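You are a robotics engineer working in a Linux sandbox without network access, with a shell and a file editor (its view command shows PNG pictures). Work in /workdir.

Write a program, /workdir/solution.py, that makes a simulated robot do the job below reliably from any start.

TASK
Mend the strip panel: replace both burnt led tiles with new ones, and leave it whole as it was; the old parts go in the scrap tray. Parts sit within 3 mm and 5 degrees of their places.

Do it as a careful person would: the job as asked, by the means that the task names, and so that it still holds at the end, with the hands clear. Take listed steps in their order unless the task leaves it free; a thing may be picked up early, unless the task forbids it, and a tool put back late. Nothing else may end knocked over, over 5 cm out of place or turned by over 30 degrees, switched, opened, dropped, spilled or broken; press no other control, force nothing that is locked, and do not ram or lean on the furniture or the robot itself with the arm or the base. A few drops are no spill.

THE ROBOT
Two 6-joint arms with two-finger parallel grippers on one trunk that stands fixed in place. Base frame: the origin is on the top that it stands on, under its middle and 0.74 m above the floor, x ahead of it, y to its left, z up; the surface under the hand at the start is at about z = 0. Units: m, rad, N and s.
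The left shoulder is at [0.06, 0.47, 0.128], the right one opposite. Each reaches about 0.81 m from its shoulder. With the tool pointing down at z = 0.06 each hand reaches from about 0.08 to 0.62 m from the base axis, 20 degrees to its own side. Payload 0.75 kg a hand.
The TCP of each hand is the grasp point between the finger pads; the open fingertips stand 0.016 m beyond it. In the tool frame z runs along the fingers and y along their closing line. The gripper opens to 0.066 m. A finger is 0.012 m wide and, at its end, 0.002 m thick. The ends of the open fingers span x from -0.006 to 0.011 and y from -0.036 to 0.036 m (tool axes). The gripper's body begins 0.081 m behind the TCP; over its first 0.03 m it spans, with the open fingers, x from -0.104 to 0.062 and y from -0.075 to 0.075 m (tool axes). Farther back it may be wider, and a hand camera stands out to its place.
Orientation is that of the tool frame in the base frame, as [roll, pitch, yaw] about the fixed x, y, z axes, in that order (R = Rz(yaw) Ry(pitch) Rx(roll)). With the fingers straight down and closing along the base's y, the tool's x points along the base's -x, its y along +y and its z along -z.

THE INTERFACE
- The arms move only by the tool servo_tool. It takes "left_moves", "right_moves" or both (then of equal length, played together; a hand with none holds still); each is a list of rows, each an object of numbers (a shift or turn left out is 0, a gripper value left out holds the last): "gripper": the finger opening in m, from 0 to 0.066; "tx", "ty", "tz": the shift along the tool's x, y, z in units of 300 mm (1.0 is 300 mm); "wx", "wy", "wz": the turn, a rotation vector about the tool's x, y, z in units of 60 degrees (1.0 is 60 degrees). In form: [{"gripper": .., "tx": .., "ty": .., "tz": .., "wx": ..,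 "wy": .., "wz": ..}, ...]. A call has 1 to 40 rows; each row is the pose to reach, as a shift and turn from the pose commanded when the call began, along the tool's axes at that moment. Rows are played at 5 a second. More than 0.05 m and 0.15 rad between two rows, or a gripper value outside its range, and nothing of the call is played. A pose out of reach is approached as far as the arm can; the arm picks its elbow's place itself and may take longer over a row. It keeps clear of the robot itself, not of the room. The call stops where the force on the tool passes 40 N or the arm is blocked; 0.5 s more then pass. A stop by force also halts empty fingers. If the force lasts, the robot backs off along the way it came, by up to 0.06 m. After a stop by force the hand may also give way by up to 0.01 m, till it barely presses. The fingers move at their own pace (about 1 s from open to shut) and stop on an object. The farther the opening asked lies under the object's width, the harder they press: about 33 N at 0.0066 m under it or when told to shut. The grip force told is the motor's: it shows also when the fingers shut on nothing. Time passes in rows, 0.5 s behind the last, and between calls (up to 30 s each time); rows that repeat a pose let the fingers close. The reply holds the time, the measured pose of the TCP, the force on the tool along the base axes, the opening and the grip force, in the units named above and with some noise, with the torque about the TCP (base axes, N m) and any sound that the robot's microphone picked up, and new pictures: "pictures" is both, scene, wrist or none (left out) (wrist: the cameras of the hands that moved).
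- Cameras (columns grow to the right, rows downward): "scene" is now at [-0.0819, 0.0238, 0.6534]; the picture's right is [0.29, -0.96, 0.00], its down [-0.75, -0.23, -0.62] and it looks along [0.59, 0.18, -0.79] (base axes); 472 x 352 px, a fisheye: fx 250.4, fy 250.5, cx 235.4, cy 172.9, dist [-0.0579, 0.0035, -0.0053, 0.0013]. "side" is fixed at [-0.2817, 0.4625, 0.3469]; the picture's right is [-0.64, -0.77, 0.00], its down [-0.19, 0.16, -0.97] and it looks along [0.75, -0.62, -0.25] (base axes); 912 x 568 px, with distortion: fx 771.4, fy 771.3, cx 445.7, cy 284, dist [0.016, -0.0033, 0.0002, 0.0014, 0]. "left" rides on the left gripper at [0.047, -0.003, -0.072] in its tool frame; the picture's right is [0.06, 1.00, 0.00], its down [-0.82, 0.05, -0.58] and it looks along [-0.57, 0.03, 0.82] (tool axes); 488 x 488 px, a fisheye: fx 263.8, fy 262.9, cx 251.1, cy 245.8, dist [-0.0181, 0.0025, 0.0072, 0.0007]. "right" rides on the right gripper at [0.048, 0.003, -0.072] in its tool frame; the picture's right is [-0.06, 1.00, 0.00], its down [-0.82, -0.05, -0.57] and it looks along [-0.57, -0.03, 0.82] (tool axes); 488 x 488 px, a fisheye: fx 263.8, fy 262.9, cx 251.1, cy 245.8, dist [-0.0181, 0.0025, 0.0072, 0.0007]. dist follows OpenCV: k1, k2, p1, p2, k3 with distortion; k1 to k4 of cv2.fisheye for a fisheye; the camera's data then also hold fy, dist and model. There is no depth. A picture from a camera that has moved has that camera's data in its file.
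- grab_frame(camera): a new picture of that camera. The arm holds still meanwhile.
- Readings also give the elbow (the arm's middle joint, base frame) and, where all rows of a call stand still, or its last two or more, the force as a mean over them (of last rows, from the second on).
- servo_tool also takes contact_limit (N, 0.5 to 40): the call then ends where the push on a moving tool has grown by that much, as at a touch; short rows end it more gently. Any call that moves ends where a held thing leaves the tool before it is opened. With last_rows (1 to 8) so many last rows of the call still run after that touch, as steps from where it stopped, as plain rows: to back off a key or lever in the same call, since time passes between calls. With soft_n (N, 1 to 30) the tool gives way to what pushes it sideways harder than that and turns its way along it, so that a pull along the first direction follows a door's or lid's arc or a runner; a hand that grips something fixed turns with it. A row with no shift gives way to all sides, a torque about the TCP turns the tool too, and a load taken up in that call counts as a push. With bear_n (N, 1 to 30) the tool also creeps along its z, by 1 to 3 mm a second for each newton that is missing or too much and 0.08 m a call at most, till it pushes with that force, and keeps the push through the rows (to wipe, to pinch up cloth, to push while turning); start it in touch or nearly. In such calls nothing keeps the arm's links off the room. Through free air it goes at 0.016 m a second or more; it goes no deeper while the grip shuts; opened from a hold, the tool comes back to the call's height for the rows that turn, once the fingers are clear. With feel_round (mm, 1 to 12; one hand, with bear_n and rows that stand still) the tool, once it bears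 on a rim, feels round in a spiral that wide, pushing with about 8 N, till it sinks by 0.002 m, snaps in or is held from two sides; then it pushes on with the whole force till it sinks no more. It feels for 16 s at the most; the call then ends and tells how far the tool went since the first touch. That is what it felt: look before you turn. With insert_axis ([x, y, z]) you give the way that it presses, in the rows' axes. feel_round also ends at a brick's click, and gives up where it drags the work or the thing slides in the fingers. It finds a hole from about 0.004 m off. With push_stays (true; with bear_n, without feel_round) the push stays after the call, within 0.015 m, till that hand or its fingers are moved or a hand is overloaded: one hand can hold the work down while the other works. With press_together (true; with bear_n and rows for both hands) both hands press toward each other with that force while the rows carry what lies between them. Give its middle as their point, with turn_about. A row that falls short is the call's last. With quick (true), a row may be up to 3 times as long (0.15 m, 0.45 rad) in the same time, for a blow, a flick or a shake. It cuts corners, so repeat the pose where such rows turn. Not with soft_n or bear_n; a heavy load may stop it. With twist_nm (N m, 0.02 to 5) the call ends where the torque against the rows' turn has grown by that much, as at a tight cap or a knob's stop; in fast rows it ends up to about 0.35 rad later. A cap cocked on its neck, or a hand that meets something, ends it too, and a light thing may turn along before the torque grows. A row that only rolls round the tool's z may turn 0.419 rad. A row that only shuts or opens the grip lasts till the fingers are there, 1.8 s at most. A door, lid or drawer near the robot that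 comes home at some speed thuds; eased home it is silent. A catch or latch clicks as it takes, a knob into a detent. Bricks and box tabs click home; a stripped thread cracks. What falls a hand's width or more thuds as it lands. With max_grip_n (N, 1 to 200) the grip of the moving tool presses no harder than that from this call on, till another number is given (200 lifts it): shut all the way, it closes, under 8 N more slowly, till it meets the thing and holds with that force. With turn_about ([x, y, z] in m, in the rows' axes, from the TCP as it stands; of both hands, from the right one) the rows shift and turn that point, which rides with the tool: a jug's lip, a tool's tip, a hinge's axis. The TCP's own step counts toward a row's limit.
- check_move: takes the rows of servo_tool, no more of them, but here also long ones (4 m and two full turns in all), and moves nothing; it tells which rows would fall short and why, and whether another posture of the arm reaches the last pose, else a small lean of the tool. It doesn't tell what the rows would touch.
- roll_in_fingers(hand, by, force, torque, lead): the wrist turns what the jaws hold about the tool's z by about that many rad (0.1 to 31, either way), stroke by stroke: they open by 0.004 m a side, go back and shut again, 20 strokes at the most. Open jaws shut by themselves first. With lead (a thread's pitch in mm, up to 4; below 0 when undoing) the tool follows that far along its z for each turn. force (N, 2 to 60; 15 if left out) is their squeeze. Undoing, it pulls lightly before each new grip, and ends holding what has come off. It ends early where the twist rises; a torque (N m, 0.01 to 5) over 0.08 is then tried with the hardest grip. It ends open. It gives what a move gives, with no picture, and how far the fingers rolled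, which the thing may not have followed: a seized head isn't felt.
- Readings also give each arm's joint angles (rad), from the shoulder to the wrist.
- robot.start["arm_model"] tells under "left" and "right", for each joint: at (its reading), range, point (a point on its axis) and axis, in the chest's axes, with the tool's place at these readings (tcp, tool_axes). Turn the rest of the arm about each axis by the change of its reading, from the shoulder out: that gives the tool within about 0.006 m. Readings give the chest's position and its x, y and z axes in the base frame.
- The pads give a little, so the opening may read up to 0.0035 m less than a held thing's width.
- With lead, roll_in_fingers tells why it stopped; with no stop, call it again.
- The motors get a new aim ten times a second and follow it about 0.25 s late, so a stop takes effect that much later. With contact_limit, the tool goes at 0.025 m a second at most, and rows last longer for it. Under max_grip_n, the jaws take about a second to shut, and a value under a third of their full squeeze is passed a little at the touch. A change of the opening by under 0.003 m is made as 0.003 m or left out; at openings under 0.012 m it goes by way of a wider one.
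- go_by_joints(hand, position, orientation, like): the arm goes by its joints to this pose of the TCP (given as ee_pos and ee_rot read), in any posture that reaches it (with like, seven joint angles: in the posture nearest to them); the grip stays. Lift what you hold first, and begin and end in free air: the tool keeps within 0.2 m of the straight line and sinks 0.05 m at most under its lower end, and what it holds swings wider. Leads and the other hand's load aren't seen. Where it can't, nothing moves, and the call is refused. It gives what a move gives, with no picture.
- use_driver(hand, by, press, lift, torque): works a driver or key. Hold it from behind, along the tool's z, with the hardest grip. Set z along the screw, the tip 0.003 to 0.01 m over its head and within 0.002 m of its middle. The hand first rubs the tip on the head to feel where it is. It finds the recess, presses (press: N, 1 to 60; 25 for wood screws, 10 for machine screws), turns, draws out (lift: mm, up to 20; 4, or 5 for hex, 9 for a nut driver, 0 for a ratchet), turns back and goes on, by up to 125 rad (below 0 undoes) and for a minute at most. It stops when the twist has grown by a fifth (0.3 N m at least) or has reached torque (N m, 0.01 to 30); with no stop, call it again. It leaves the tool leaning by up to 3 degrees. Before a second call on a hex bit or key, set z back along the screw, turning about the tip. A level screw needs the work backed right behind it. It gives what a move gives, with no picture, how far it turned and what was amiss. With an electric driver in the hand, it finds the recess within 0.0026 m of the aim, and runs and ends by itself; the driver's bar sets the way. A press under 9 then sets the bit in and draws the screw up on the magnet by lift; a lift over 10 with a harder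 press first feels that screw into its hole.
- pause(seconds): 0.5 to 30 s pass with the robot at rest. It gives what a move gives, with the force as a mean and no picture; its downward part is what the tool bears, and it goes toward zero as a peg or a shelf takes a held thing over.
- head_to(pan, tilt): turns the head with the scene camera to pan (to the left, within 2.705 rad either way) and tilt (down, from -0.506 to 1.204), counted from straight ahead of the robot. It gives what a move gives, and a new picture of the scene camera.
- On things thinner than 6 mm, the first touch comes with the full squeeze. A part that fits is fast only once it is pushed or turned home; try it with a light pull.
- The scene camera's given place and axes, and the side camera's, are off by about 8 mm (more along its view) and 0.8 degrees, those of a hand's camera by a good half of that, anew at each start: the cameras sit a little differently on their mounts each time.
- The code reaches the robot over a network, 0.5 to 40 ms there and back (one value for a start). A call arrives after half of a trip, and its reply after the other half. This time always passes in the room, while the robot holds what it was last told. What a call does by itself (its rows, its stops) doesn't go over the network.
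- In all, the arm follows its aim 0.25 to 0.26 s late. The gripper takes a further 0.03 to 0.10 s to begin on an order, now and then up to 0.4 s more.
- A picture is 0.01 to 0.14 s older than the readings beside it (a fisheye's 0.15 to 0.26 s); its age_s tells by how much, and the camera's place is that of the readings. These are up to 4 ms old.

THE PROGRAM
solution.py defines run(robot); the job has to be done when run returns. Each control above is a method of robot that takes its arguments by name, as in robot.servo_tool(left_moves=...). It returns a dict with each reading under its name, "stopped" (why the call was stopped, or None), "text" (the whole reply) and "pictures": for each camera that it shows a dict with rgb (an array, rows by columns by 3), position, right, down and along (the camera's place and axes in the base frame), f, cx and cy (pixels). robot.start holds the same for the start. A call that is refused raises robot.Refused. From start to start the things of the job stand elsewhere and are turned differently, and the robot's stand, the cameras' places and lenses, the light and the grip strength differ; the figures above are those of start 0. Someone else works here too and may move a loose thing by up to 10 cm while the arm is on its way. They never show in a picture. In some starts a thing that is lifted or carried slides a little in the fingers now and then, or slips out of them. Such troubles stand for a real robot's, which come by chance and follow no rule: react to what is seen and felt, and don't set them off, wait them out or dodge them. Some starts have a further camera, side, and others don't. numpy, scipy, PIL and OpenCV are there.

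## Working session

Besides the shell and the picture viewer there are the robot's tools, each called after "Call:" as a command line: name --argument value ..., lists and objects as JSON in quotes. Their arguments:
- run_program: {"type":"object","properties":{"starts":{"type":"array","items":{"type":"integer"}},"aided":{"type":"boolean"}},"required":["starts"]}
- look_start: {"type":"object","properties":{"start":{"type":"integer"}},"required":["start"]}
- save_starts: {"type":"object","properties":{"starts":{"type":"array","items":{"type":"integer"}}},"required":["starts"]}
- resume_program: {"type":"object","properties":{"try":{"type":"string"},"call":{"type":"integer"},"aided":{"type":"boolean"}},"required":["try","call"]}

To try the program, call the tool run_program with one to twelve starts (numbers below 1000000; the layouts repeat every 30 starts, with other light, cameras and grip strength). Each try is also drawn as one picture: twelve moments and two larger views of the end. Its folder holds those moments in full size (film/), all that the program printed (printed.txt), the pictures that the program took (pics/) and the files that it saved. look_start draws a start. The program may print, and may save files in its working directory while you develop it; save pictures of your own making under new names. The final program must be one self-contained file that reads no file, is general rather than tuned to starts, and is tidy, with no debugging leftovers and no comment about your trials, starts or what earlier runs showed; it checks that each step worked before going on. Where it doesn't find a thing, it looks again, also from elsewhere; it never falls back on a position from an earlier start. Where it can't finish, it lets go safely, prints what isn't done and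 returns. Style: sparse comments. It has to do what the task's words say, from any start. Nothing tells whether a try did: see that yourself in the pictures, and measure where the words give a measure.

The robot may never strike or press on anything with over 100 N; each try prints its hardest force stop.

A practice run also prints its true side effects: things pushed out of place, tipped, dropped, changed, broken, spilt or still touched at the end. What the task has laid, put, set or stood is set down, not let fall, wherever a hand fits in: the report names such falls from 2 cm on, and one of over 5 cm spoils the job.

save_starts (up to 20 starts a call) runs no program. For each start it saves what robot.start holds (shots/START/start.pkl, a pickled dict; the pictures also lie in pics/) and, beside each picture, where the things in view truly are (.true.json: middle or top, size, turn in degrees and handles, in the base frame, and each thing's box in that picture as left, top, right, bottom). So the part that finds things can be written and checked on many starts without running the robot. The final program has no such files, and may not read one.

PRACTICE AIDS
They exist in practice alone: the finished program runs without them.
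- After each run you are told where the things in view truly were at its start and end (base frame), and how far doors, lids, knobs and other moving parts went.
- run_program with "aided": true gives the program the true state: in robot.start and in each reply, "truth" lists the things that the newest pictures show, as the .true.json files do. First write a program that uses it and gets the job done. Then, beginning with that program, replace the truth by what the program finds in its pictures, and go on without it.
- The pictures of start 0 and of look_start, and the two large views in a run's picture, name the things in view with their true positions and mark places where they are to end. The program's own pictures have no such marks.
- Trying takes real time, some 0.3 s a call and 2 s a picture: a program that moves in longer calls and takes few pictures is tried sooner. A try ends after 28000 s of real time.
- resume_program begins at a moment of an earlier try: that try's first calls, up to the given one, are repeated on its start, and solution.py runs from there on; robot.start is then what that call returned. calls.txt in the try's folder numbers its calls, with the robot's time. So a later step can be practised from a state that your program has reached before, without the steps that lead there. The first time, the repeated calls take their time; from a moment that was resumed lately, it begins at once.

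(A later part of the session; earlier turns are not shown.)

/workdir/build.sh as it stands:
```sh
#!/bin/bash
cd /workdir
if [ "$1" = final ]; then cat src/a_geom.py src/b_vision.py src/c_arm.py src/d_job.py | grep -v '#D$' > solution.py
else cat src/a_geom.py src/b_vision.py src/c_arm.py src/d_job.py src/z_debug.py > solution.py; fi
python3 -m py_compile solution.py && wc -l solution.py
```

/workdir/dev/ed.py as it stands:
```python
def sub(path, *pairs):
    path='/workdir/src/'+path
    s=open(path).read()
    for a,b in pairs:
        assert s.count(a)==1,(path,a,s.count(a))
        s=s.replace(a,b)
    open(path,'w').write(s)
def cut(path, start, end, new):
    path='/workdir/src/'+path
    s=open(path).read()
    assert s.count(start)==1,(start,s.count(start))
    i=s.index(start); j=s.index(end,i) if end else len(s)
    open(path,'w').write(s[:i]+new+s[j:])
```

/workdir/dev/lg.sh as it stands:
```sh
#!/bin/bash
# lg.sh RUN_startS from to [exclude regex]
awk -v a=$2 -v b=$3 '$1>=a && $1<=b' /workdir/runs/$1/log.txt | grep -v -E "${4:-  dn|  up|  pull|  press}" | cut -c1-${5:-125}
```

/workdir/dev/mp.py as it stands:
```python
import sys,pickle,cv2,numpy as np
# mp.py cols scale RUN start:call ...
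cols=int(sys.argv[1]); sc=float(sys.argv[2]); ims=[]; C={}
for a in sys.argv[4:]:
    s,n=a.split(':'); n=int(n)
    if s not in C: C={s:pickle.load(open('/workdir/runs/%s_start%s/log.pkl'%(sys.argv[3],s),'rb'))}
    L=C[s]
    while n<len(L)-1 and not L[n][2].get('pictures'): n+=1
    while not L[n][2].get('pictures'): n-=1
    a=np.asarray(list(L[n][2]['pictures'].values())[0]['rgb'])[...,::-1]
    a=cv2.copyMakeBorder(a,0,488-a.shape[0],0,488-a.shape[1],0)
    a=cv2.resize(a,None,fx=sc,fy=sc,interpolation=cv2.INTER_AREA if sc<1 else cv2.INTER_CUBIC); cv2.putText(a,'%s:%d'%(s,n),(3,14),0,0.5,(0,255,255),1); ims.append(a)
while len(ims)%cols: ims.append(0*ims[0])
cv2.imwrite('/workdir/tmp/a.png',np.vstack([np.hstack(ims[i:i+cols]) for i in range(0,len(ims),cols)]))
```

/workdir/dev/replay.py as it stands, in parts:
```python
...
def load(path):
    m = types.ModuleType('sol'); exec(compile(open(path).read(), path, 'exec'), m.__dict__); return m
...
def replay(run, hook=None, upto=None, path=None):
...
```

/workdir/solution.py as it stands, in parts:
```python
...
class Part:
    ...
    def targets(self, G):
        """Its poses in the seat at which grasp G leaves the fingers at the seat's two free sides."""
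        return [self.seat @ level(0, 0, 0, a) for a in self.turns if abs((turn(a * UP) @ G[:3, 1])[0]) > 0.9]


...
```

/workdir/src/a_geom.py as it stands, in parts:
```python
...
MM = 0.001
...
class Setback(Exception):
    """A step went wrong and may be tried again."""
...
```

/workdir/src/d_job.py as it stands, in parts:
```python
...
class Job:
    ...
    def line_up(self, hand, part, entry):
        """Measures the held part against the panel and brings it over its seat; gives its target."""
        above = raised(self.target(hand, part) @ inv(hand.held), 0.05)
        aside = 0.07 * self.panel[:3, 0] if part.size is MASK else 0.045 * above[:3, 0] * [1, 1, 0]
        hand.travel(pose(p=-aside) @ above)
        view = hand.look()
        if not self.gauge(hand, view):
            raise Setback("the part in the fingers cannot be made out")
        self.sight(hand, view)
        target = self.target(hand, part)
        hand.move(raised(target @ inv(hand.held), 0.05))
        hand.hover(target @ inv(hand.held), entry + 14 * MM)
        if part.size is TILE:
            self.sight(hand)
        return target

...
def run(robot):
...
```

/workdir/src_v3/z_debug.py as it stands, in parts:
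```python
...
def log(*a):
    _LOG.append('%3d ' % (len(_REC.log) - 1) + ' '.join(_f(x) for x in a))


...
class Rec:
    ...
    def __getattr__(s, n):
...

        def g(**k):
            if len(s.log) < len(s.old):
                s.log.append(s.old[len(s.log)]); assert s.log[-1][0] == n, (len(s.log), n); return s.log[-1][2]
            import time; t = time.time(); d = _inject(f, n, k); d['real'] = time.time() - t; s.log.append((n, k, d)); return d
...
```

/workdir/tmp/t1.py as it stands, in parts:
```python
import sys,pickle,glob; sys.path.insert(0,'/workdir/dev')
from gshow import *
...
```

```bash
cd /workdir; cp -r src src_v4; dev/lg.sh 023_start134 355 385 | cut -c1-150; dev/lg.sh 023_start136 362 392 | cut -c1-150; grep -c "" runs/023*/log.txt | head -0; grep -h ">>" runs/023*/log.txt | sed 's/^ *[0-9]* *//' | sort | uniq -c | sort -rn | head
```

```text
356    >> heard: snap
359 STEP put back mask 2
359 plan 0.170 0.000 left left
362 spy mask 0.737 [0.0 2.0 0.1|0.1 -0.1 -0.0]
362 plan 0.170 0.000 left left
365 spy mask 0.445 [-85.5 -56.3 0.0|0.0 0.0 -27.7]
365 SETBACK fit the part is gone
367 loose [0.866 0.185 0.13]
367 plan 0.170 0.000 left left
367 plan 0.170 0.000 left left
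370 spy mask 0.751 [8.1 1.7 0.0|0.0 0.0 0.7]
370 plan 0.170 0.000 left left
373 spy mask 0.761 [-1.0 0.0 0.0|0.0 0.0 0.0]
382 seize 0.043
362 spy tile 54 9.700 [-1.3 -0.9 0.3|0.3 -0.5 0.1]
362 spy tile 24 58.000 [-2.1 38.7 0.6|0.5 -0.0 0.4]
362 STEP fit a new tile 5
364 loose [0.706 0.12 0.047] [0.633 0.412 0.53] [0.547 0.225 0.46] [0.54 0.187 0.135] [0.54 0.325 0.51] [0.529 0.187 0.205]
364 plan 4.570 1.950 left left
364 plan 1.121 0.255 left left
364 plan 12.881 9.217 left left
364 plan 0.887 0.000 left left
364 plan 0.887 0.000 left left
364 plan 0.887 0.000 left left
364 plan 1.121 0.255 left left
367 spy plug 0.426 [82.0 14.0 0.0|0.0 0.0 12.5]
367 plan 4.570 1.950 left left
370 spy tile 64 0.000 [4.1 -1.7 0.3|-0.5 -0.1 -2.2]
370 plan 4.133 1.950 left left
373 spy plug 0.251 [-73.4 2.8 0.0|0.0 0.0 -0.8]
373 SETBACK fit the part is gone
375 loose [0.693 0.137 -0.028] [0.627 0.412 0.53] [0.55 0.187 0.135] [0.543 0.325 0.51] [0.542 0.225 0.462] [0.522 0.187 0.20
375 plan 0.805 0.000 right right
375 plan 1.121 0.255 left left
375 plan 0.887 0.000 left left
375 plan 0.887 0.000 left left
375 plan 13.134 9.466 left left
375 plan 0.887 0.000 left left
375 plan 0.805 0.000 right right
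378 spy tile 64 0.000 [3.4 -1.2 0.7|-0.1 0.3 -7.8]
378 plan 0.805 0.000 right right
381 spy tile 64 0.000 [-0.6 0.1 -0.1|-0.1 0.8 -0.0]
381 plan 0.805 0.000 right right
384 spy tile 64 0.000 [-0.1 -0.1 -0.2|0.0 0.7 -0.1]
     48 >> heard: snap
     48 >> heard: pop
```

```bash
cd /workdir; ls start0/pics runs/023_start134 runs/023_start134/film; python3 - <<'E'
import cv2,glob
a=cv2.imread('/workdir/start0/pics/000_side.png'); print(a.shape)
cv2.imwrite('/workdir/tmp/b.png',a)
E
```

```text
runs/023_start134:
calls.txt
film
film.png
log.pkl
log.txt
pics
printed.txt
solution.py

runs/023_start134/film:
00_0s.png
01_23s.png
02_43s.png
03_78s.png
04_101s.png
05_127s.png
06_157s.png
07_196s.png
08_238s.png
09_326s.png
10_389s.png
11_439s.png

start0/pics:
000_left.json
000_left.png
000_right.json
000_right.png
000_scene.json
000_scene.png
000_side.json
000_side.png
(568, 912, 3)
```

View /workdir/runs/023_start134/film.png

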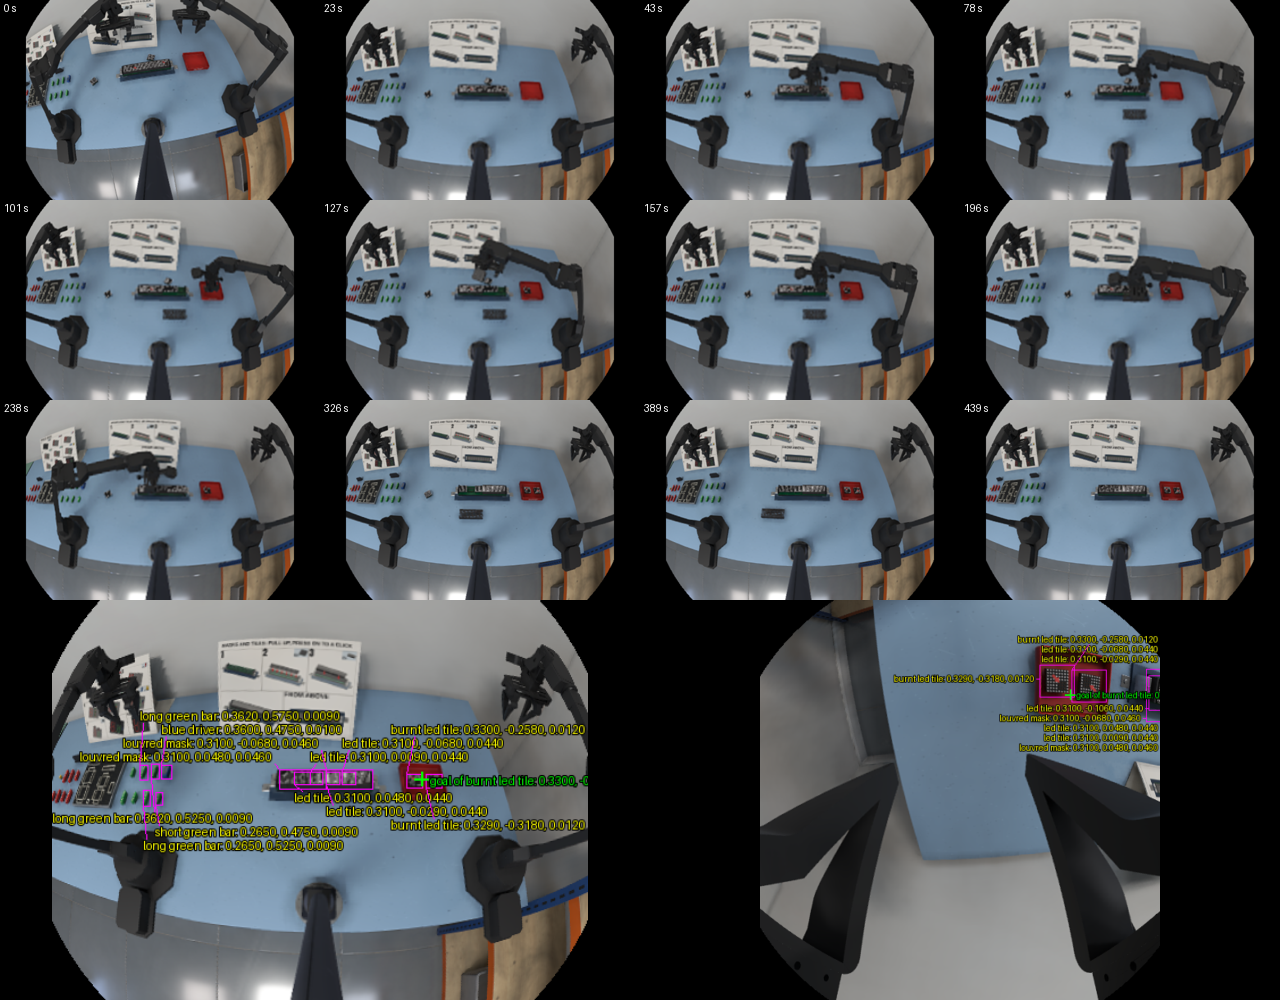

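```bash
cd /workdir; python3 - <<'E'
import cv2,pickle,numpy as np
a=cv2.imread('/workdir/start0/pics/000_side.png')
L=pickle.load(open('runs/023_start134/log.pkl','rb'))
im=[]
for i,(n,k,d) in enumerate(L):
    if d.get('pictures') and n=='grab_frame': im.append((i,np.asarray(list(d['pictures'].values())[0]['rgb'])[...,::-1]))
print([i for i,_ in im])
import subprocess
print(subprocess.run("grep -E 'spy tile|gauge' runs/023_start134/log.txt | cut -c1-60",shell=True,capture_output=True,text=True).stdout)
cv2.imwrite('tmp/b.png',a)
E
```

```text
[5, 8, 11, 14, 17, 20, 23, 26, 47, 65, 68, 89, 92, 108, 110, 115, 118, 132, 136, 168, 171, 185, 218, 221, 241, 261, 264, 282, 285, 304, 306, 311, 314, 329, 333, 362, 365, 370, 373, 386]
 47 gauge 170 [-0.3 0.6 0.0|0.3 -0.1 0.1] 777777777777777777
 92 gauge 53 [-0.4 0.5 -0.3|0.4 -0.3 -0.0] 84557888
110 spy tile 53 9.900 [-1.5 -1.7 0.3|-0.1 -0.2 -0.0]
115 spy tile 64 0.000 [5.3 1.2 -0.5|0.0 1.1 -0.6]
118 spy tile 64 0.000 [-0.2 0.3 -0.1|0.2 1.2 0.1]
132 gauge 64 [0.6 0.2 0.2|0.2 -0.1 -0.2] 88888888
185 gauge 153 [0.7 1.4 0.8|0.4 -0.0 0.1] 6666677777777766666
241 gauge 156 [-0.1 -0.1 0.1|-0.2 0.1 0.0] 88866677777776656
285 gauge 55 [-0.2 0.2 0.1|0.3 -0.0 0.0] 88776658
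306 spy tile 54 9.600 [-1.7 -1.0 0.2|-0.2 0.1 0.0]
311 spy tile 64 0.000 [2.7 -0.2 0.3|-0.3 0.1 0.1]
314 spy tile 64 0.000 [-0.1 0.2 0.2|-0.2 0.0 0.0]
329 gauge 63 [0.8 0.0 -0.2|-0.1 0.1 -0.1] 88788888
386 gauge 154 [0.3 -0.2 -0.3|-0.2 0.2 0.6] 88866666677766666
```

View /workdir/tmp/b.png

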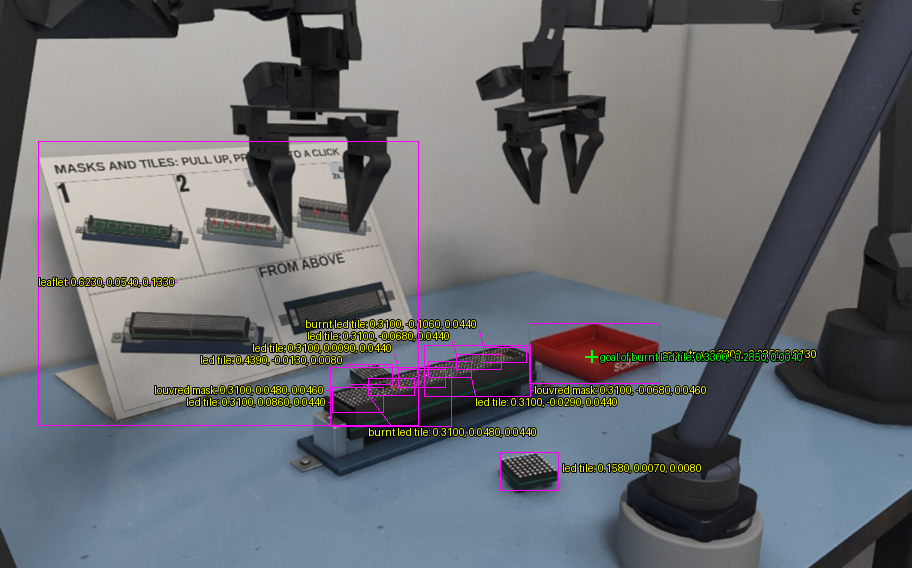

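```bash
cd /workdir; cat > tmp/e.py <<'E'
import sys; sys.path.insert(0,'/workdir/dev')
from ed import *
sub('d_job.py',("""            raise Setback("the part in the fingers cannot be made out")
""","""            raise Setback("the part in the fingers cannot be made out")
        if hand.held[2, 3] > 13 * MM:
            raise Setback("the part is upside down or hangs too low in the fingers")
"""))
sub('z_debug.py',("""        def g(**k):
""","""        def g(**k):
            assert len(s.log) < 1100, 'too long'
"""))
E
python3 tmp/e.py; ./build.sh; cat > tmp/h.py <<'E'
import sys,glob,os; sys.path.insert(0,'/workdir/dev')
from replay import *
import numpy as np
for d in sorted(glob.glob('/workdir/runs/023_start*'))[:4]:
    out=[]
    def hook(m,tape):
        f=m.Job.gauge
        def g(self,hand,view):
            r=f(self,hand,view); out.append(round(hand.held[2,3]*1e3,1)); return r
        m.Job.gauge=g
    replay(os.path.basename(d),hook); print(out)
E
python3 tmp/h.py
```

```text
1314 solution.py
[np.float64(2.6), np.float64(4.2), np.float64(3.2), np.float64(1.8), np.float64(3.0), np.float64(1.5), np.float64(1.6), np.float64(4.2)]
[np.float64(1.9), np.float64(3.1), np.float64(2.1), np.float64(5.5), np.float64(4.5), np.float64(1.3), np.float64(2.7), np.float64(3.4), np.float64(5.5)]
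[np.float64(0.5), np.float64(3.3), np.float64(3.1), np.float64(3.1), np.float64(7.5), np.float64(2.8), np.float64(1.8), np.float64(-0.0), np.float64(2.6), np.float64(3.4)]
[np.float64(3.5), np.float64(2.8), np.float64(5.3), np.float64(3.6), np.float64(2.7), np.float64(0.8), np.float64(5.0), np.float64(5.0), np.float64(3.1), np.float64(7.8)]
```

Call:
run_program --starts '[120,121,122,124,125,127,131]'

```text
start 120: the program ran to its end; ended at 559 s after 479 calls; force stops 0; side effects: none; picture: runs/024_start120/film.png
truly, at the start (base frame, m): led tile middle [0.31, 0.086, 0.044], turned -90.0 degrees; led tile middle [0.439, -0.013, 0.008], turned -6.0 degrees; led tile middle [0.31, 0.009, 0.044], turned -90.0 degrees; led tile middle [0.31, -0.029, 0.044], turned -90.0 degrees; led tile middle [0.31, -0.068, 0.044], turned -90.0 degrees; led tile middle [0.158, 0.007, 0.008], turned -18.0 degrees; louvred mask middle [0.31, 0.048, 0.046], turned -90.0 degrees; louvred mask middle [0.31, -0.068, 0.046], turned -90.0 degrees; burnt led tile middle [0.31, 0.048, 0.044], turned -90.0 degrees; burnt led tile middle [0.31, -0.106, 0.044], turned -90.0 degrees; scrap tray inside top [0.33, -0.285, 0.004], turned -90.0 degrees; scrap tray middle [0.33, -0.285, 0.013], turned -90.0 degrees; leaflet middle [0.623, 0.054, 0.133], turned -85.0 degrees
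truly, at the end (base frame, m): led tile middle [0.31, 0.086, 0.044], turned -90.0 degrees; led tile middle [0.31, 0.048, 0.044], turned -90.0 degrees; led tile middle [0.31, 0.009, 0.044], turned -90.0 degrees; led tile middle [0.31, -0.029, 0.044], turned -90.0 degrees; led tile middle [0.31, -0.068, 0.044], turned -90.0 degrees; led tile middle [0.31, -0.106, 0.044], turned 90.0 degrees; louvred mask middle [0.31, 0.048, 0.046], turned -90.0 degrees; louvred mask middle [0.31, -0.068, 0.046], turned -90.0 degrees; burnt led tile middle [0.328, -0.314, 0.012], turned -90.0 degrees; burnt led tile middle [0.331, -0.256, 0.012], turned -90.0 degrees; scrap tray inside top [0.331, -0.285, 0.004], turned -90.0 degrees; blue driver middle [0.36, 0.475, 0.01], turned -89.0 degrees; short green bar middle [0.265, 0.475, 0.009], turned -2.0 degrees; long green bar middle [0.362, 0.525, 0.009], turned -88.0 degrees; long green bar middle [0.265, 0.525, 0.009], turned -94.0 degrees; long green bar middle [0.362, 0.575, 0.009], turned -91.0 degrees
120 [['take off mask 1', 'set_down travel', 0.15], ['fit a new tile 5', 'line_up travel', 0.5]]
DONE [' 45 put_aside the part slipped out of the fingers', '364 fit the part slipped out of the fingers'] real 1194 s

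start 121: the program ran to its end; ended at 645 s after 610 calls; force stops 0; side effects: none; picture: runs/024_start121/film.png
truly, at the start (base frame, m): led tile middle [0.31, 0.086, 0.044], turned -90.0 degrees; led tile middle [0.278, 0.251, 0.008], turned 147.0 degrees; led tile middle [0.31, 0.009, 0.044], turned -90.0 degrees; led tile middle [0.31, -0.029, 0.044], turned -90.0 degrees; led tile middle [0.31, -0.068, 0.044], turned -90.0 degrees; led tile middle [0.412, 0.014, 0.008], turned 42.0 degrees; louvred mask middle [0.31, 0.048, 0.046], turned -90.0 degrees; louvred mask middle [0.31, -0.068, 0.046], turned -90.0 degrees; burnt led tile middle [0.31, 0.048, 0.044], turned -90.0 degrees; burnt led tile middle [0.31, -0.106, 0.044], turned -90.0 degrees; scrap tray inside top [0.33, -0.285, 0.004], turned -90.0 degrees; leaflet middle [0.565, 0.124, 0.133], turned -87.0 degrees; scrap tray middle [0.33, -0.285, 0.013], turned -90.0 degrees; blue driver middle [0.36, 0.475, 0.01], turned -89.0 degrees; short green bar middle [0.265, 0.475, 0.009], turned -2.0 degrees
truly, at the end (base frame, m): led tile middle [0.31, 0.086, 0.044], turned -90.0 degrees; led tile middle [0.31, -0.106, 0.044], turned 90.0 degrees; led tile middle [0.31, 0.009, 0.044], turned -90.0 degrees; led tile middle [0.31, -0.029, 0.044], turned -90.0 degrees; led tile middle [0.31, -0.068, 0.044], turned -90.0 degrees; led tile middle [0.31, 0.048, 0.044], turned -90.0 degrees; louvred mask middle [0.31, 0.048, 0.046], turned -90.0 degrees; louvred mask middle [0.31, -0.068, 0.046], turned -90.0 degrees; burnt led tile middle [0.33, -0.324, 0.012], turned -89.0 degrees; burnt led tile middle [0.33, -0.258, 0.012], turned -90.0 degrees; scrap tray inside top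 [0.331, -0.285, 0.004], turned -90.0 degrees; blue driver middle [0.36, 0.475, 0.01], turned -89.0 degrees; long green bar middle [0.362, 0.525, 0.009], turned -88.0 degrees; short green bar middle [0.265, 0.475, 0.009], turned -2.0 degrees; long green bar middle [0.265, 0.525, 0.009], turned -94.0 degrees; long green bar middle [0.362, 0.575, 0.009], turned -91.0 degrees
121 [['take off mask 1', 'set_down travel', 0.6], ['scrap tile 5', 'scrap travel', 0.1]]
DONE [' 45 put_aside the part slipped out of the fingers', '356 scrap the part slipped out of the fingers', '483 fit the plug is crosswise to its socket'] real 1407 s

start 122: the program ran to its end; ended at 1065 s after 695 calls; force stops 0; side effects: none; picture: runs/024_start122/film.png
truly, at the start (base frame, m): led tile middle [0.31, 0.086, 0.044], turned -90.0 degrees; led tile middle [0.403, 0.244, 0.008], turned 27.0 degrees; led tile middle [0.31, 0.009, 0.044], turned -90.0 degrees; led tile middle [0.31, -0.029, 0.044], turned -90.0 degrees; led tile middle [0.31, -0.068, 0.044], turned -90.0 degrees; led tile middle [0.388, -0.101, 0.008], turned 10.0 degrees; louvred mask middle [0.31, 0.048, 0.046], turned -90.0 degrees; louvred mask middle [0.31, -0.068, 0.046], turned -90.0 degrees; burnt led tile middle [0.31, 0.048, 0.044], turned -90.0 degrees; burnt led tile middle [0.31, -0.106, 0.044], turned -90.0 degrees; scrap tray inside top [0.33, -0.285, 0.004], turned -90.0 degrees; scrap tray middle [0.33, -0.285, 0.013], turned -90.0 degrees; leaflet middle [0.567, -0.113, 0.133], turned -77.0 degrees; blue driver middle [0.36, 0.475, 0.01], turned -89.0 degrees; short green bar middle [0.265, 0.475, 0.009], turned -2.0 degrees
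truly, at the end (base frame, m): led tile middle [0.31, 0.086, 0.044], turned -90.0 degrees; led tile middle [0.31, -0.106, 0.044], turned 90.0 degrees; led tile middle [0.31, 0.009, 0.044], turned -90.0 degrees; led tile middle [0.31, -0.029, 0.044], turned -90.0 degrees; led tile middle [0.31, -0.068, 0.044], turned -90.0 degrees; led tile middle [0.336, -0.281, 0.012], turned -79.0 degrees; louvred mask middle [0.19, 0.046, 0.01], turned -90.0 degrees; louvred mask middle [0.31, -0.068, 0.046], turned -90.0 degrees; burnt led tile middle [0.332, -0.323, 0.012], turned -90.0 degrees; burnt led tile middle [0.333, -0.267, 0.028], turned 179.0 degrees; scrap tray inside top [0.334, -0.285, 0.004], turned -89.0 degrees; blue driver middle [0.36, 0.475, 0.01], turned -89.0 degrees; long green bar middle [0.362, 0.525, 0.009], turned -88.0 degrees; short green bar middle [0.265, 0.475, 0.009], turned -2.0 degrees; long green bar middle [0.265, 0.525, 0.009], turned -94.0 degrees; long green bar middle [0.362, 0.575, 0.009], turned -91.0 degrees
122 [['scrap tile 1', 'scrap travel', 0.1], ['put back mask 2', 'line_up travel', 0.4]]
Stopped: a part is nowhere in sight. Not done: fit a new tile 5, put back mask 2
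UNFINISHED [' 83 scrap the part slipped out of the fingers', '229 fit the plug is crosswise to its socket'] real 2075 s

start 124: the program ran to its end; ended at 720 s after 672 calls; force stops 0; side effects: sr burnt1 was dropped, not set down; picture: runs/024_start124/film.png
truly, at the start (base frame, m): led tile middle [0.31, 0.086, 0.044], turned -90.0 degrees; led tile middle [0.401, 0.324, 0.008], turned 83.0 degrees; led tile middle [0.31, 0.009, 0.044], turned -90.0 degrees; led tile middle [0.31, -0.029, 0.044], turned -90.0 degrees; led tile middle [0.31, -0.068, 0.044], turned -90.0 degrees; led tile middle [0.434, 0.118, 0.008], turned 142.0 degrees; louvred mask middle [0.31, 0.048, 0.046], turned -90.0 degrees; louvred mask middle [0.31, -0.068, 0.046], turned -90.0 degrees; burnt led tile middle [0.31, 0.048, 0.044], turned -90.0 degrees; burnt led tile middle [0.31, -0.106, 0.044], turned -90.0 degrees; scrap tray inside top [0.33, -0.285, 0.004], turned -90.0 degrees; scrap tray middle [0.33, -0.285, 0.013], turned -90.0 degrees; leaflet middle [0.638, 0.004, 0.133], turned -89.0 degrees
truly, at the end (base frame, m): led tile middle [0.31, 0.086, 0.044], turned -90.0 degrees; led tile middle [0.31, -0.106, 0.044], turned -90.0 degrees; led tile middle [0.31, 0.009, 0.044], turned -90.0 degrees; led tile middle [0.31, -0.029, 0.044], turned -90.0 degrees; led tile middle [0.31, -0.068, 0.044], turned -90.0 degrees; led tile middle [0.31, 0.048, 0.044], turned -90.0 degrees; louvred mask middle [0.31, 0.048, 0.046], turned -90.0 degrees; louvred mask middle [0.31, -0.068, 0.046], turned -90.0 degrees; burnt led tile middle [0.316, -0.317, 0.012], turned -88.0 degrees; burnt led tile middle [0.331, -0.257, 0.012], turned -90.0 degrees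; scrap tray inside top [0.33, -0.284, 0.004], turned -90.0 degrees; blue driver middle [0.36, 0.475, 0.01], turned -89.0 degrees; long green bar middle [0.362, 0.525, 0.009], turned -88.0 degrees; short green bar middle [0.265, 0.475, 0.009], turned -2.0 degrees; long green bar middle [0.265, 0.525, 0.009], turned -94.0 degrees; long green bar middle [0.362, 0.575, 0.009], turned -91.0 degrees
124 [['fit a new tile 1', 'line_up travel', 0.9], ['scrap tile 5', 'scrap travel', 0.9]]
DONE ['163 fit the part slipped out of the fingers', '284 fit the tile lay upside down', '489 scrap the part slipped out of the fingers', '550 fit the plug is crosswise to its socket'] real 1541 s

start 125: the program ran to its end; ended at 1005 s after 700 calls; force stops 0; side effects: none; picture: runs/024_start125/film.png
truly, at the start (base frame, m): led tile middle [0.31, 0.086, 0.044], turned -90.0 degrees; led tile middle [0.416, -0.022, 0.008], turned -93.0 degrees; led tile middle [0.31, 0.009, 0.044], turned -90.0 degrees; led tile middle [0.31, -0.029, 0.044], turned -90.0 degrees; led tile middle [0.31, -0.068, 0.044], turned -90.0 degrees; led tile middle [0.214, 0.015, 0.008], turned -166.0 degrees; louvred mask middle [0.31, 0.048, 0.046], turned -90.0 degrees; louvred mask middle [0.31, -0.068, 0.046], turned -90.0 degrees; burnt led tile middle [0.31, 0.048, 0.044], turned -90.0 degrees; burnt led tile middle [0.31, -0.106, 0.044], turned -90.0 degrees; scrap tray inside top [0.33, -0.285, 0.004], turned -90.0 degrees; scrap tray middle [0.33, -0.285, 0.013], turned -90.0 degrees; leaflet middle [0.609, -0.018, 0.133], turned -100.0 degrees; blue driver middle [0.36, 0.475, 0.01], turned -89.0 degrees; short green bar middle [0.265, 0.475, 0.009], turned -2.0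 degrees
truly, at the end (base frame, m): led tile middle [0.31, 0.086, 0.044], turned -90.0 degrees; led tile middle [0.31, -0.106, 0.044], turned 90.0 degrees; led tile middle [0.31, 0.009, 0.044], turned -90.0 degrees; led tile middle [0.31, -0.029, 0.044], turned -90.0 degrees; led tile middle [0.31, -0.068, 0.044], turned -90.0 degrees; led tile middle [0.237, -0.13, 0.019], turned -176.0 degrees; louvred mask middle [0.196, 0.067, 0.01], turned -89.0 degrees; louvred mask middle [0.31, -0.068, 0.046], turned -90.0 degrees; burnt led tile middle [0.328, -0.318, 0.012], turned -90.0 degrees; burnt led tile middle [0.329, -0.258, 0.012], turned -90.0 degrees; scrap tray inside top [0.33, -0.285, 0.004], turned -90.0 degrees; blue driver middle [0.36, 0.475, 0.01], turned -89.0 degrees; long green bar middle [0.362, 0.525, 0.009], turned -88.0 degrees; short green bar middle [0.265, 0.475, 0.009], turned -2.0 degrees; long green bar middle [0.265, 0.525, 0.009], turned -94.0 degrees; long green bar middle [0.362, 0.575, 0.009], turned -91.0 degrees
125 [['fit a new tile 1', 'line_up move -travel', 0.9], ['take off mask 2', 'draw', 0.0]]
Stopped: a part is nowhere in sight. Not done: fit a new tile 5, put back mask 2
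UNFINISHED ['129 fit the part slipped out of the fingers', '181 fit the plug is crosswise to its socket'] real 1879 s

start 127: the program ran to its end; ended at 585 s after 552 calls; force stops 0; side effects: none; picture: runs/024_start127/film.png
truly, at the start (base frame, m): led tile middle [0.31, 0.086, 0.044], turned -90.0 degrees; led tile middle [0.266, 0.286, 0.008], turned 163.0 degrees; led tile middle [0.31, 0.009, 0.044], turned -90.0 degrees; led tile middle [0.31, -0.029, 0.044], turned -90.0 degrees; led tile middle [0.31, -0.068, 0.044], turned -90.0 degrees; led tile middle [0.136, 0.161, 0.008], turned 133.0 degrees; louvred mask middle [0.31, 0.048, 0.046], turned -90.0 degrees; louvred mask middle [0.31, -0.068, 0.046], turned -90.0 degrees; burnt led tile middle [0.31, 0.048, 0.044], turned -90.0 degrees; burnt led tile middle [0.31, -0.106, 0.044], turned -90.0 degrees; scrap tray inside top [0.33, -0.285, 0.004], turned -90.0 degrees; scrap tray middle [0.33, -0.285, 0.013], turned -90.0 degrees; leaflet middle [0.581, -0.076, 0.133], turned -77.0 degrees; blue driver middle [0.36, 0.475, 0.01], turned -89.0 degrees
truly, at the end (base frame, m): led tile middle [0.31, 0.086, 0.044], turned -90.0 degrees; led tile middle [0.31, 0.048, 0.044], turned -90.0 degrees; led tile middle [0.31, 0.009, 0.044], turned -90.0 degrees; led tile middle [0.31, -0.029, 0.044], turned -90.0 degrees; led tile middle [0.31, -0.068, 0.044], turned -90.0 degrees; led tile middle [0.31, -0.106, 0.044], turned -90.0 degrees; louvred mask middle [0.31, 0.048, 0.046], turned -90.0 degrees; louvred mask middle [0.31, -0.068, 0.046], turned -90.0 degrees; burnt led tile middle [0.33, -0.317, 0.012], turned -90.0 degrees; burnt led tile middle [0.33, -0.259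, 0.012], turned -90.0 degrees; scrap tray inside top [0.33, -0.285, 0.004], turned -90.0 degrees; blue driver middle [0.36, 0.475, 0.01], turned -89.0 degrees; long green bar middle [0.362, 0.525, 0.009], turned -88.0 degrees; short green bar middle [0.265, 0.475, 0.009], turned -2.0 degrees; long green bar middle [0.265, 0.525, 0.009], turned -94.0 degrees; long green bar middle [0.362, 0.575, 0.009], turned -91.0 degrees
127 [['scrap tile 1', 'unplug draw', 0.0], ['put back mask 1', 'line_up move -travel', 0.5]]
DONE ['225 fit the part slipped out of the fingers', '435 fit the plug is crosswise to its socket'] real 1240 s

start 131: the program ran to its end; ended at 642 s after 583 calls; force stops 0; side effects: none; picture: runs/024_start131/film.png
truly, at the start (base frame, m): led tile middle [0.26, -0.014, 0.044], turned -90.0 degrees; led tile middle [0.101, -0.076, 0.008], turned 133.0 degrees; led tile middle [0.26, -0.091, 0.044], turned -90.0 degrees; led tile middle [0.26, -0.129, 0.044], turned -90.0 degrees; led tile middle [0.26, -0.168, 0.044], turned -90.0 degrees; led tile middle [0.397, -0.075, 0.008], turned -121.0 degrees; louvred mask middle [0.26, -0.052, 0.046], turned -90.0 degrees; louvred mask middle [0.26, -0.168, 0.046], turned -90.0 degrees; burnt led tile middle [0.26, -0.052, 0.044], turned -90.0 degrees; burnt led tile middle [0.26, -0.206, 0.044], turned -90.0 degrees; scrap tray inside top [0.28, -0.385, 0.004], turned -90.0 degrees; black visor middle [0.395, 0.485, 0.021], turned -88.0 degrees; long green bar middle [0.312, 0.475, 0.009], turned -91.0 degrees; long green bar middle [0.312, 0.425, 0.009], turned -88.0 degrees; short green bar middle [0.312, 0.525, 0.009], turned 2.0 degrees; blue driver middle [0.31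, 0.375, 0.01], turned -89.0 degrees
truly, at the end (base frame, m): led tile middle [0.26, -0.014, 0.044], turned -90.0 degrees; led tile middle [0.26, -0.206, 0.044], turned -90.0 degrees; led tile middle [0.26, -0.091, 0.044], turned -90.0 degrees; led tile middle [0.26, -0.129, 0.044], turned -90.0 degrees; led tile middle [0.26, -0.168, 0.044], turned -90.0 degrees; led tile middle [0.26, -0.052, 0.044], turned 90.0 degrees; louvred mask middle [0.26, -0.052, 0.046], turned -90.0 degrees; louvred mask middle [0.26, -0.168, 0.046], turned -90.0 degrees; burnt led tile middle [0.277, -0.415, 0.012], turned 90.0 degrees; burnt led tile middle [0.279, -0.359, 0.012], turned -90.0 degrees; scrap tray inside top [0.28, -0.385, 0.004], turned -90.0 degrees; black visor middle [0.395, 0.485, 0.021], turned -88.0 degrees; long green bar middle [0.312, 0.475, 0.009], turned -91.0 degrees; long green bar middle [0.312, 0.425, 0.009], turned -88.0 degrees; short green bar middle [0.312, 0.525, 0.009], turned 2.0 degrees; blue driver middle [0.31, 0.375, 0.01], turned -89.0 degrees
131 [['put back mask 1', 'line_up travel', 0.9], ['fit a new tile 5', 'line_up travel', 0.7]]
DONE ['168 fit the part slipped out of the fingers', '326 fit the part slipped out of the fingers', '404 fit the tile lay upside down', '462 fit the plug is crosswise to its socket'] real 1398 s
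```

```bash
cd /workdir; dev/lg.sh 024_start122 80 135 | grep -v plan | cut -c1-150; dev/lg.sh 024_start125 125 150 | grep -v plan | cut -c1-150;  python3 dev/mp.py 4 0.7 024 122:86 122:89 122:95 122:112 125:132 125:134 125:137 125:420
```

```text
 82 INJECT scrap tile 1 scrap travel 0.100 [0.314 -0.13 0.101]
 83 SETBACK scrap the part slipped out of the fingers
 86 spy plug 0.687 [83.2 21.3 0.0|0.0 0.0 22.4]
 88 loose [0.806 0.412 0.247] [0.643 0.402 -0.098] [0.612 0.372 0.48] [0.584 0.197 -0.095] [0.559 0.195 -0.028] [0.52 0.375 0
 91 spy tile 64 0.000 [-0.2 1.6 -0.9|-0.0 -0.1 6.5]
 91 spy plug 0.160 [-33.2 -84.4 0.0|0.0 0.0 -23.9]
 95 spy tile 31 0.000 [-0.6 1.0 0.1|0.1 -2.9 -0.5]
 95 spy plug 0.431 [-82.0 18.0 0.0|0.0 0.0 -7.4]
 98 spy tile 32 0.000 [1.8 -38.2 0.3|-1.0 -5.6 -0.7]
 98 spy plug 0.441 [-82.0 14.0 0.0|0.0 0.0 -7.4]
101 spy tile 30 0.000 [4.3 2.4 -1.2|-0.9 -2.1 -9.5]
101 spy plug 0.898 [-9.0 -6.4 0.0|0.0 0.0 -17.3]
104 spy tile 31 0.000 [13.6 8.5 2.4|-3.2 0.3 8.1]
104 spy plug 0.853 [-3.9 -0.9 0.0|0.0 0.0 2.6]
107 spy tile 30 0.000 [17.5 9.4 1.7|-1.5 0.7 5.5]
107 spy plug 0.779 [-0.7 -1.2 0.0|0.0 0.0 -0.8]
116 seize 0.036
120 tray 0.488 [0.341 -0.28 0.026] -0.502
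132 lower [0.7 1.1 -1.8|0.8 0.1 -0.1] 2 [-1.3 -1.6 12.2]
128 gauge 63 [-1.4 0.1 -0.1|-0.1 -0.2 -0.0] 78888888
128 sight right [0.1 0.5 0.2|0.1 0.0 0.0] [0 24 0 56 53 64]
128 INJECT fit a new tile 1 line_up move -travel 0.900 [0.314 -0.106 0.1]
129 SETBACK fit the part slipped out of the fingers
132 spy plug 0.417 [3.8 -34.9 0.0|0.0 0.0 9.2]
134 loose [0.777 0.428 -0.025] [0.551 0.365 0.525] [0.533 0.368 0.472] [0.524 0.187 -0.08] [0.5 0.178 -0.153] [0.473 0.267 0.
137 spy tile 64 0.000 [4.5 2.0 0.1|-0.3 -0.5 -1.5]
140 spy tile 64 0.000 [0.1 0.1 -0.2|-0.2 -0.1 0.0]
150 seize 0.037
```

View /workdir/tmp/a.png

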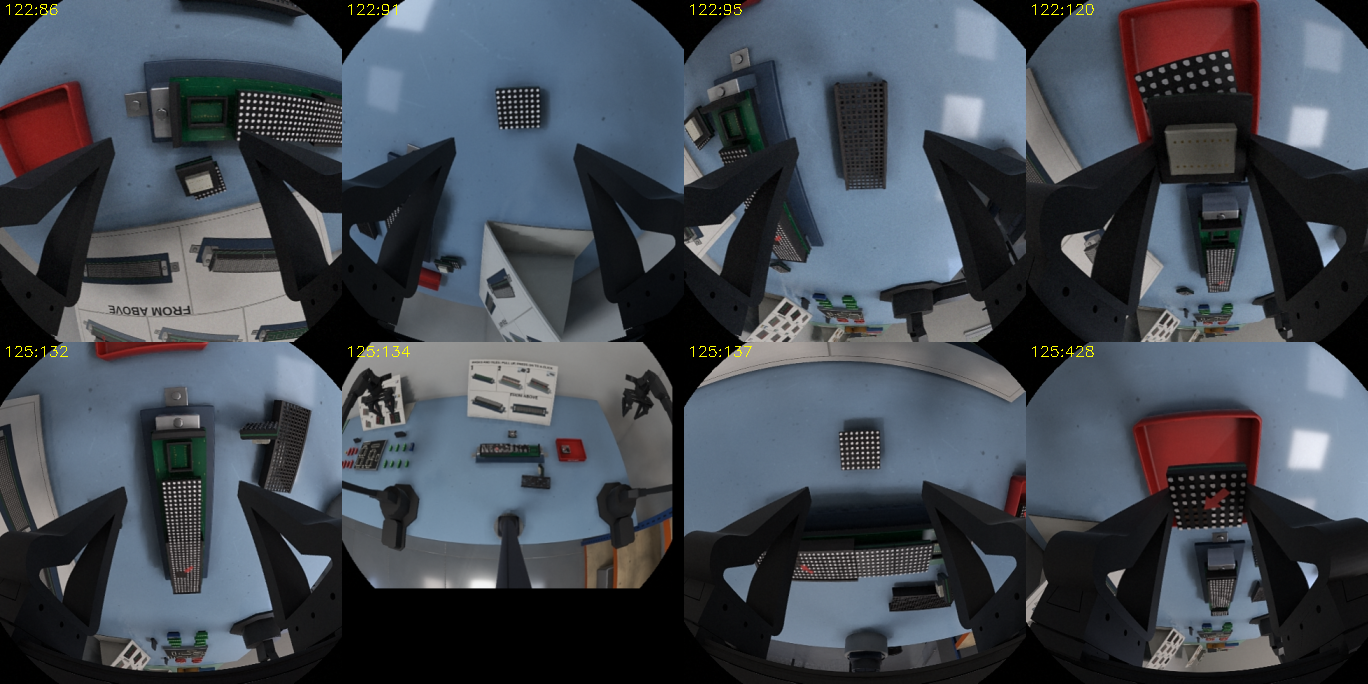

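```bash
cd /workdir; grep -h " marks" runs/019*/log.txt runs/02[1-4]*/log.txt | awk '{$1="";print}' | tr -d '[]' | awk '{m=$3; if($4>m)m=$4; if($5>m)m=$5; if($7>m)m=$7; b=($2<$6)?$2:$6; print b, m}' | sort -n | uniq -c | tr '\n' ';'; echo
echo "spy mask"; grep -h "spy mask" runs/019*/log.txt runs/023*/log.txt | awk '{print $4}' | sort -n | tr '\n' ' ' | cut -c1-400; echo
echo "burnt spy (seen red)"; for d in runs/019* runs/023*; do grep -h -A3 " tray " $d/log.txt | grep "spy tile" | awk '{printf "%s/%s ", $4,$5}'; done | tr ' ' '\n' | sort -t/ -k2 -n | tr '\n' ' '; echo
echo tray; grep -h " tray " runs/019*/log.txt runs/023*/log.txt | awk '{print $3}' | sort -n | head -12 | tr '\n' ' '; echo
echo "max press"; for d in runs/019* runs/023*; do grep -A1 "heard: snap" $d/log.txt | grep press | awk '{printf "%s ", $3}'; echo -n "| "; done; echo
echo "entries"; grep -h ENTRY runs/019*/log.txt runs/023*/log.txt | tr -d '[' | awk '{split($6,a,"|"); print $3, a[1]}' | sort -k1,1 -k2,2n | awk '{printf "%s%s ", ($1=="True")?"t":"m", $2}'; echo
echo gauge; grep -h "gauge" runs/019*/log.txt runs/023*/log.txt | awk '{print $3}' | sort -n | uniq -c | awk '{printf "%s:%s ", $2,$1}'; python3 -m pyflakes --version; python3 -m flake8 --version; python3 -m pylint --version
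```

```text
     10 18.0 0.0;     30 19.0 0.0;      6 20.0 0.0;
spy mask
0.445 0.718 0.722 0.724 0.730 0.731 0.733 0.734 0.735 0.737 0.738 0.738 0.739 0.742 0.742 0.742 0.743 0.743 0.745 0.746 0.747 0.748 0.750 0.751 0.751 0.752 0.752 0.753 0.753 0.753 0.754 0.756 0.756 0.756 0.756 0.758 0.758 0.760 0.760 0.760 0.761 0.761 0.762 0.763 0.764 0.765 0.765 0.766 0.766 0.767 0.767 0.767 0.767 0.767 0.767 0.768 0.768 0.768 0.771 0.772 0.774 0.775 0.775 0.776 0.776 0.776 0.77

burnt spy (seen red)
54/9.100 52/9.200 53/9.200 52/9.400 52/9.400 55/9.500 52/9.600 54/9.600 54/9.600 55/9.600 55/9.600 53/9.700 53/9.700 54/9.700 54/9.700 54/9.700 51/9.900 53/9.900 51/10.100 52/10.100 52/10.100 52/10.400 55/10.400 55/10.800 55/17.800 56/17.800 55/18.100 55/18.400 55/18.800 54/19.400 54/19.500 54/19.800 54/19.900 54/20.000 53/20.100 53/20.300 53/20.300 54/20.400 54/20.500 53/20.700 53/21.000 51/21.700 52/21.700 52/21.700 51/22.000 52/22.100 52/22.300 51/22.700 50/23.100 33/41.500 29/44.100 24/58.000 27/58.500 31/59.900 28/71.900 30/73.200 27/78.100 29/78.200 30/78.500 29/85.600 24/93.600 24/93.800 
tray
0.425 0.486 0.489 0.498 0.503 0.503 0.513 0.516 0.517 0.520 0.526 0.531 
max press
26 22 14 14 10 | 26 18 22 10 | 22 18 18 22 | 22 18 18 10 | 26 14 22 26 | 26 14 18 6 | 18 14 26 22 | 18 14 18 10 | 14 22 18 10 | 18 10 26 18 | 22 22 26 10 | 22 14 26 14 | 26 22 22 14 | 22 22 26 18 | 30 22 22 22 | 22 18 22 10 | 22 14 26 22 | 34 18 10 22 | 22 22 22 10 | 18 22 18 14 | 26 14 22 14 | 14 18 26 22 | 18 18 18 6 | 22 10 18 14 | 
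entries
m1.1 m1.2 m1.3 m1.3 m1.3 m1.4 m1.4 m1.4 m1.5 m1.5 m1.5 m1.5 m1.5 m1.6 m1.6 m1.6 m1.6 m1.7 m1.7 m1.7 m1.8 m1.8 m1.9 m1.9 m2.0 m2.0 m2.0 m2.0 m2.1 m2.1 m2.1 m2.2 m2.2 m2.3 m2.3 m2.3 m2.3 m2.4 m2.4 m2.4 m2.5 m2.5 m2.6 m2.7 m2.7 m2.7 m2.8 m2.9 m3.8 t0.4 t0.6 t0.6 t0.7 t0.8 t0.8 t0.8 t0.9 t0.9 t0.9 t0.9 t0.9 t1.0 t1.0 t1.0 t1.0 t1.0 t1.0 t1.1 t1.1 t1.1 t1.1 t1.1 t1.1 t1.2 t1.2 t1.2 t1.2 t1.2 t1.3 t1.3 t1.3 t1.3 t1.3 t1.3 t1.3 t1.4 t1.4 t1.4 t1.4 t1.4 t1.4 t1.4 t1.4 t1.4 t1.4 t1.5 t1.5 t5.2 t5.4 t5.4 t5.5 t5.5 t5.5 t5.5 t5.6 t5.7 t5.7 t5.7 t5.7 t5.7 t5.8 t5.8 t5.8 t5.9 t5.9 t5.9 t6.0 t6.0 t6.0 t6.0 t6.1 t6.2 t6.2 t6.3 
gauge
47:1 49:1 51:1 52:3 53:8 54:12 55:8 56:10 57:5 58:2 59:7 60:6 61:13 62:17 63:22 64:50 133:1 134:1 142:1 146:4 147:4 148:4 149:5 150:8 151:4 152:3 153:4 154:2 156:3 157:2 158:2 159:6 160:3 161:4 162:2 164:3 165:5 166:7 167:4 168:3 169:4 170:7 171:1 
python3.13: No module named pyflakes
python3.13: No module named flake8
python3.13: No module named pylint
```

```bash
cd /workdir; ./build.sh final; awk 'length>120{print FILENAME":"FNR": "length": "$0}' solution.py; cat > dev/lint.py <<'E'
import ast,re,collections
src=open('/workdir/solution.py').read(); t=ast.parse(src)
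loads=collections.Counter()
for n in ast.walk(t):
    if isinstance(n,ast.Name) and isinstance(n.ctx,ast.Load): loads[n.id]+=1
    if isinstance(n,ast.Attribute) and isinstance(n.ctx,ast.Load): loads[n.attr]+=1
for n in ast.walk(t):
    if isinstance(n,(ast.FunctionDef,ast.ClassDef)) and not loads[n.name] and n.name not in('run','__init__'): print('unused def',n.name)
    if isinstance(n,ast.Attribute) and isinstance(n.ctx,ast.Store) and not loads[n.attr]: print('unused attr',n.attr)
    if isinstance(n,(ast.Import,ast.ImportFrom)):
        for a in n.names:
            if not loads[a.asname or a.name]: print('unused import',a.name)
    if isinstance(n,ast.FunctionDef):
        l={x.id for x in ast.walk(n) if isinstance(x,ast.Name) and isinstance(x.ctx,ast.Load)}
        s={x.id for x in ast.walk(n) if isinstance(x,ast.Name) and isinstance(x.ctx,ast.Store)}|{a.arg for a in n.args.args}
        if s-l-{'_','self'}: print('unused local',n.name,s-l-{'_','self'})
for n in t.body:
    if isinstance(n,ast.Assign):
        for x in ast.walk(n.targets[0]):
            if isinstance(x,ast.Name) and not loads[x.id]: print('unused const',x.id)
import builtins
defined={x.id for x in ast.walk(t) if isinstance(x,ast.Name) and isinstance(x.ctx,ast.Store)}|{x.name for x in ast.walk(t) if isinstance(x,(ast.FunctionDef,ast.ClassDef,ast.ExceptHandler))}|{x.arg for x in ast.walk(t) if isinstance(x,ast.arg)}|{a.asname or a.name for n in ast.walk(t) if isinstance(n,(ast.Import,ast.ImportFrom)) for a in n.names}|set(dir(builtins))
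print('undefined',{x.id for x in ast.walk(t) if isinstance(x,ast.Name)}-defined)
E
python3 dev/lint.py; ./build.sh
```

```text
1183 solution.py
solution.py:272: 121:         e = least_squares(lambda e: np.r_[((outline(e)[0] - edge) * normal).sum(1)[ok], e / np.repeat([0.01, 0.003], 3)],
solution.py:319: 121:             score = cv2.filter2D(evidence, -1, inside / inside.sum() - ring / ring.sum(), borderType=cv2.BORDER_CONSTANT)
solution.py:405: 126:             q = self.at + np.r_[(bearing - bearing0) * self.axes[0, 2], 0, 0, 0, 0, (roll - roll0) * np.sign(self.axes[5, 2])]
solution.py:720: 125:         found = [(T, seen) for T, seen in find_grids(view, self.panel, pattern, reach, hand.screens(), 60 * bool(hand.fixes))
solution.py:823: 122:             found = [T for T in find(view, part, guess) if all(apart(self.scene.tray @ X, T) > 0.02 for X in self.binned)]
solution.py:842: 121:             yield raised(self.landing(*T[:2, 3], heading(guess) + wrap(heading(T) - heading(guess), np.pi / 2)), -2 * MM)
solution.py:857: 130:         spots = [self.landing(x, y, heading(self.panel)) for x in np.arange(0.16, 0.5, 0.07) for y in np.arange(-0.42, 0.4, 0.07)]
solution.py:874: 122:             if looked and hand is looked[0] and np.linalg.norm(gap(place @ G, looked[1]) / np.repeat([0.03, 0.3], 3)) < 1:
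solution.py:985: 124:         takers = sorted(((self.ease(h, part, G)[0], h, G) for h in self.hands for G in part.grasps), key=lambda t: t[0])[:8]
solution.py:992: 127:         place = self.clear_place(part.size, heading(self.panel) + np.arange(8 if part.size is TILE else 1) * np.pi / 4, effort)
unused local by_plug {'part'}
unused local mend {'name'}
undefined set()
1314 solution.py
```

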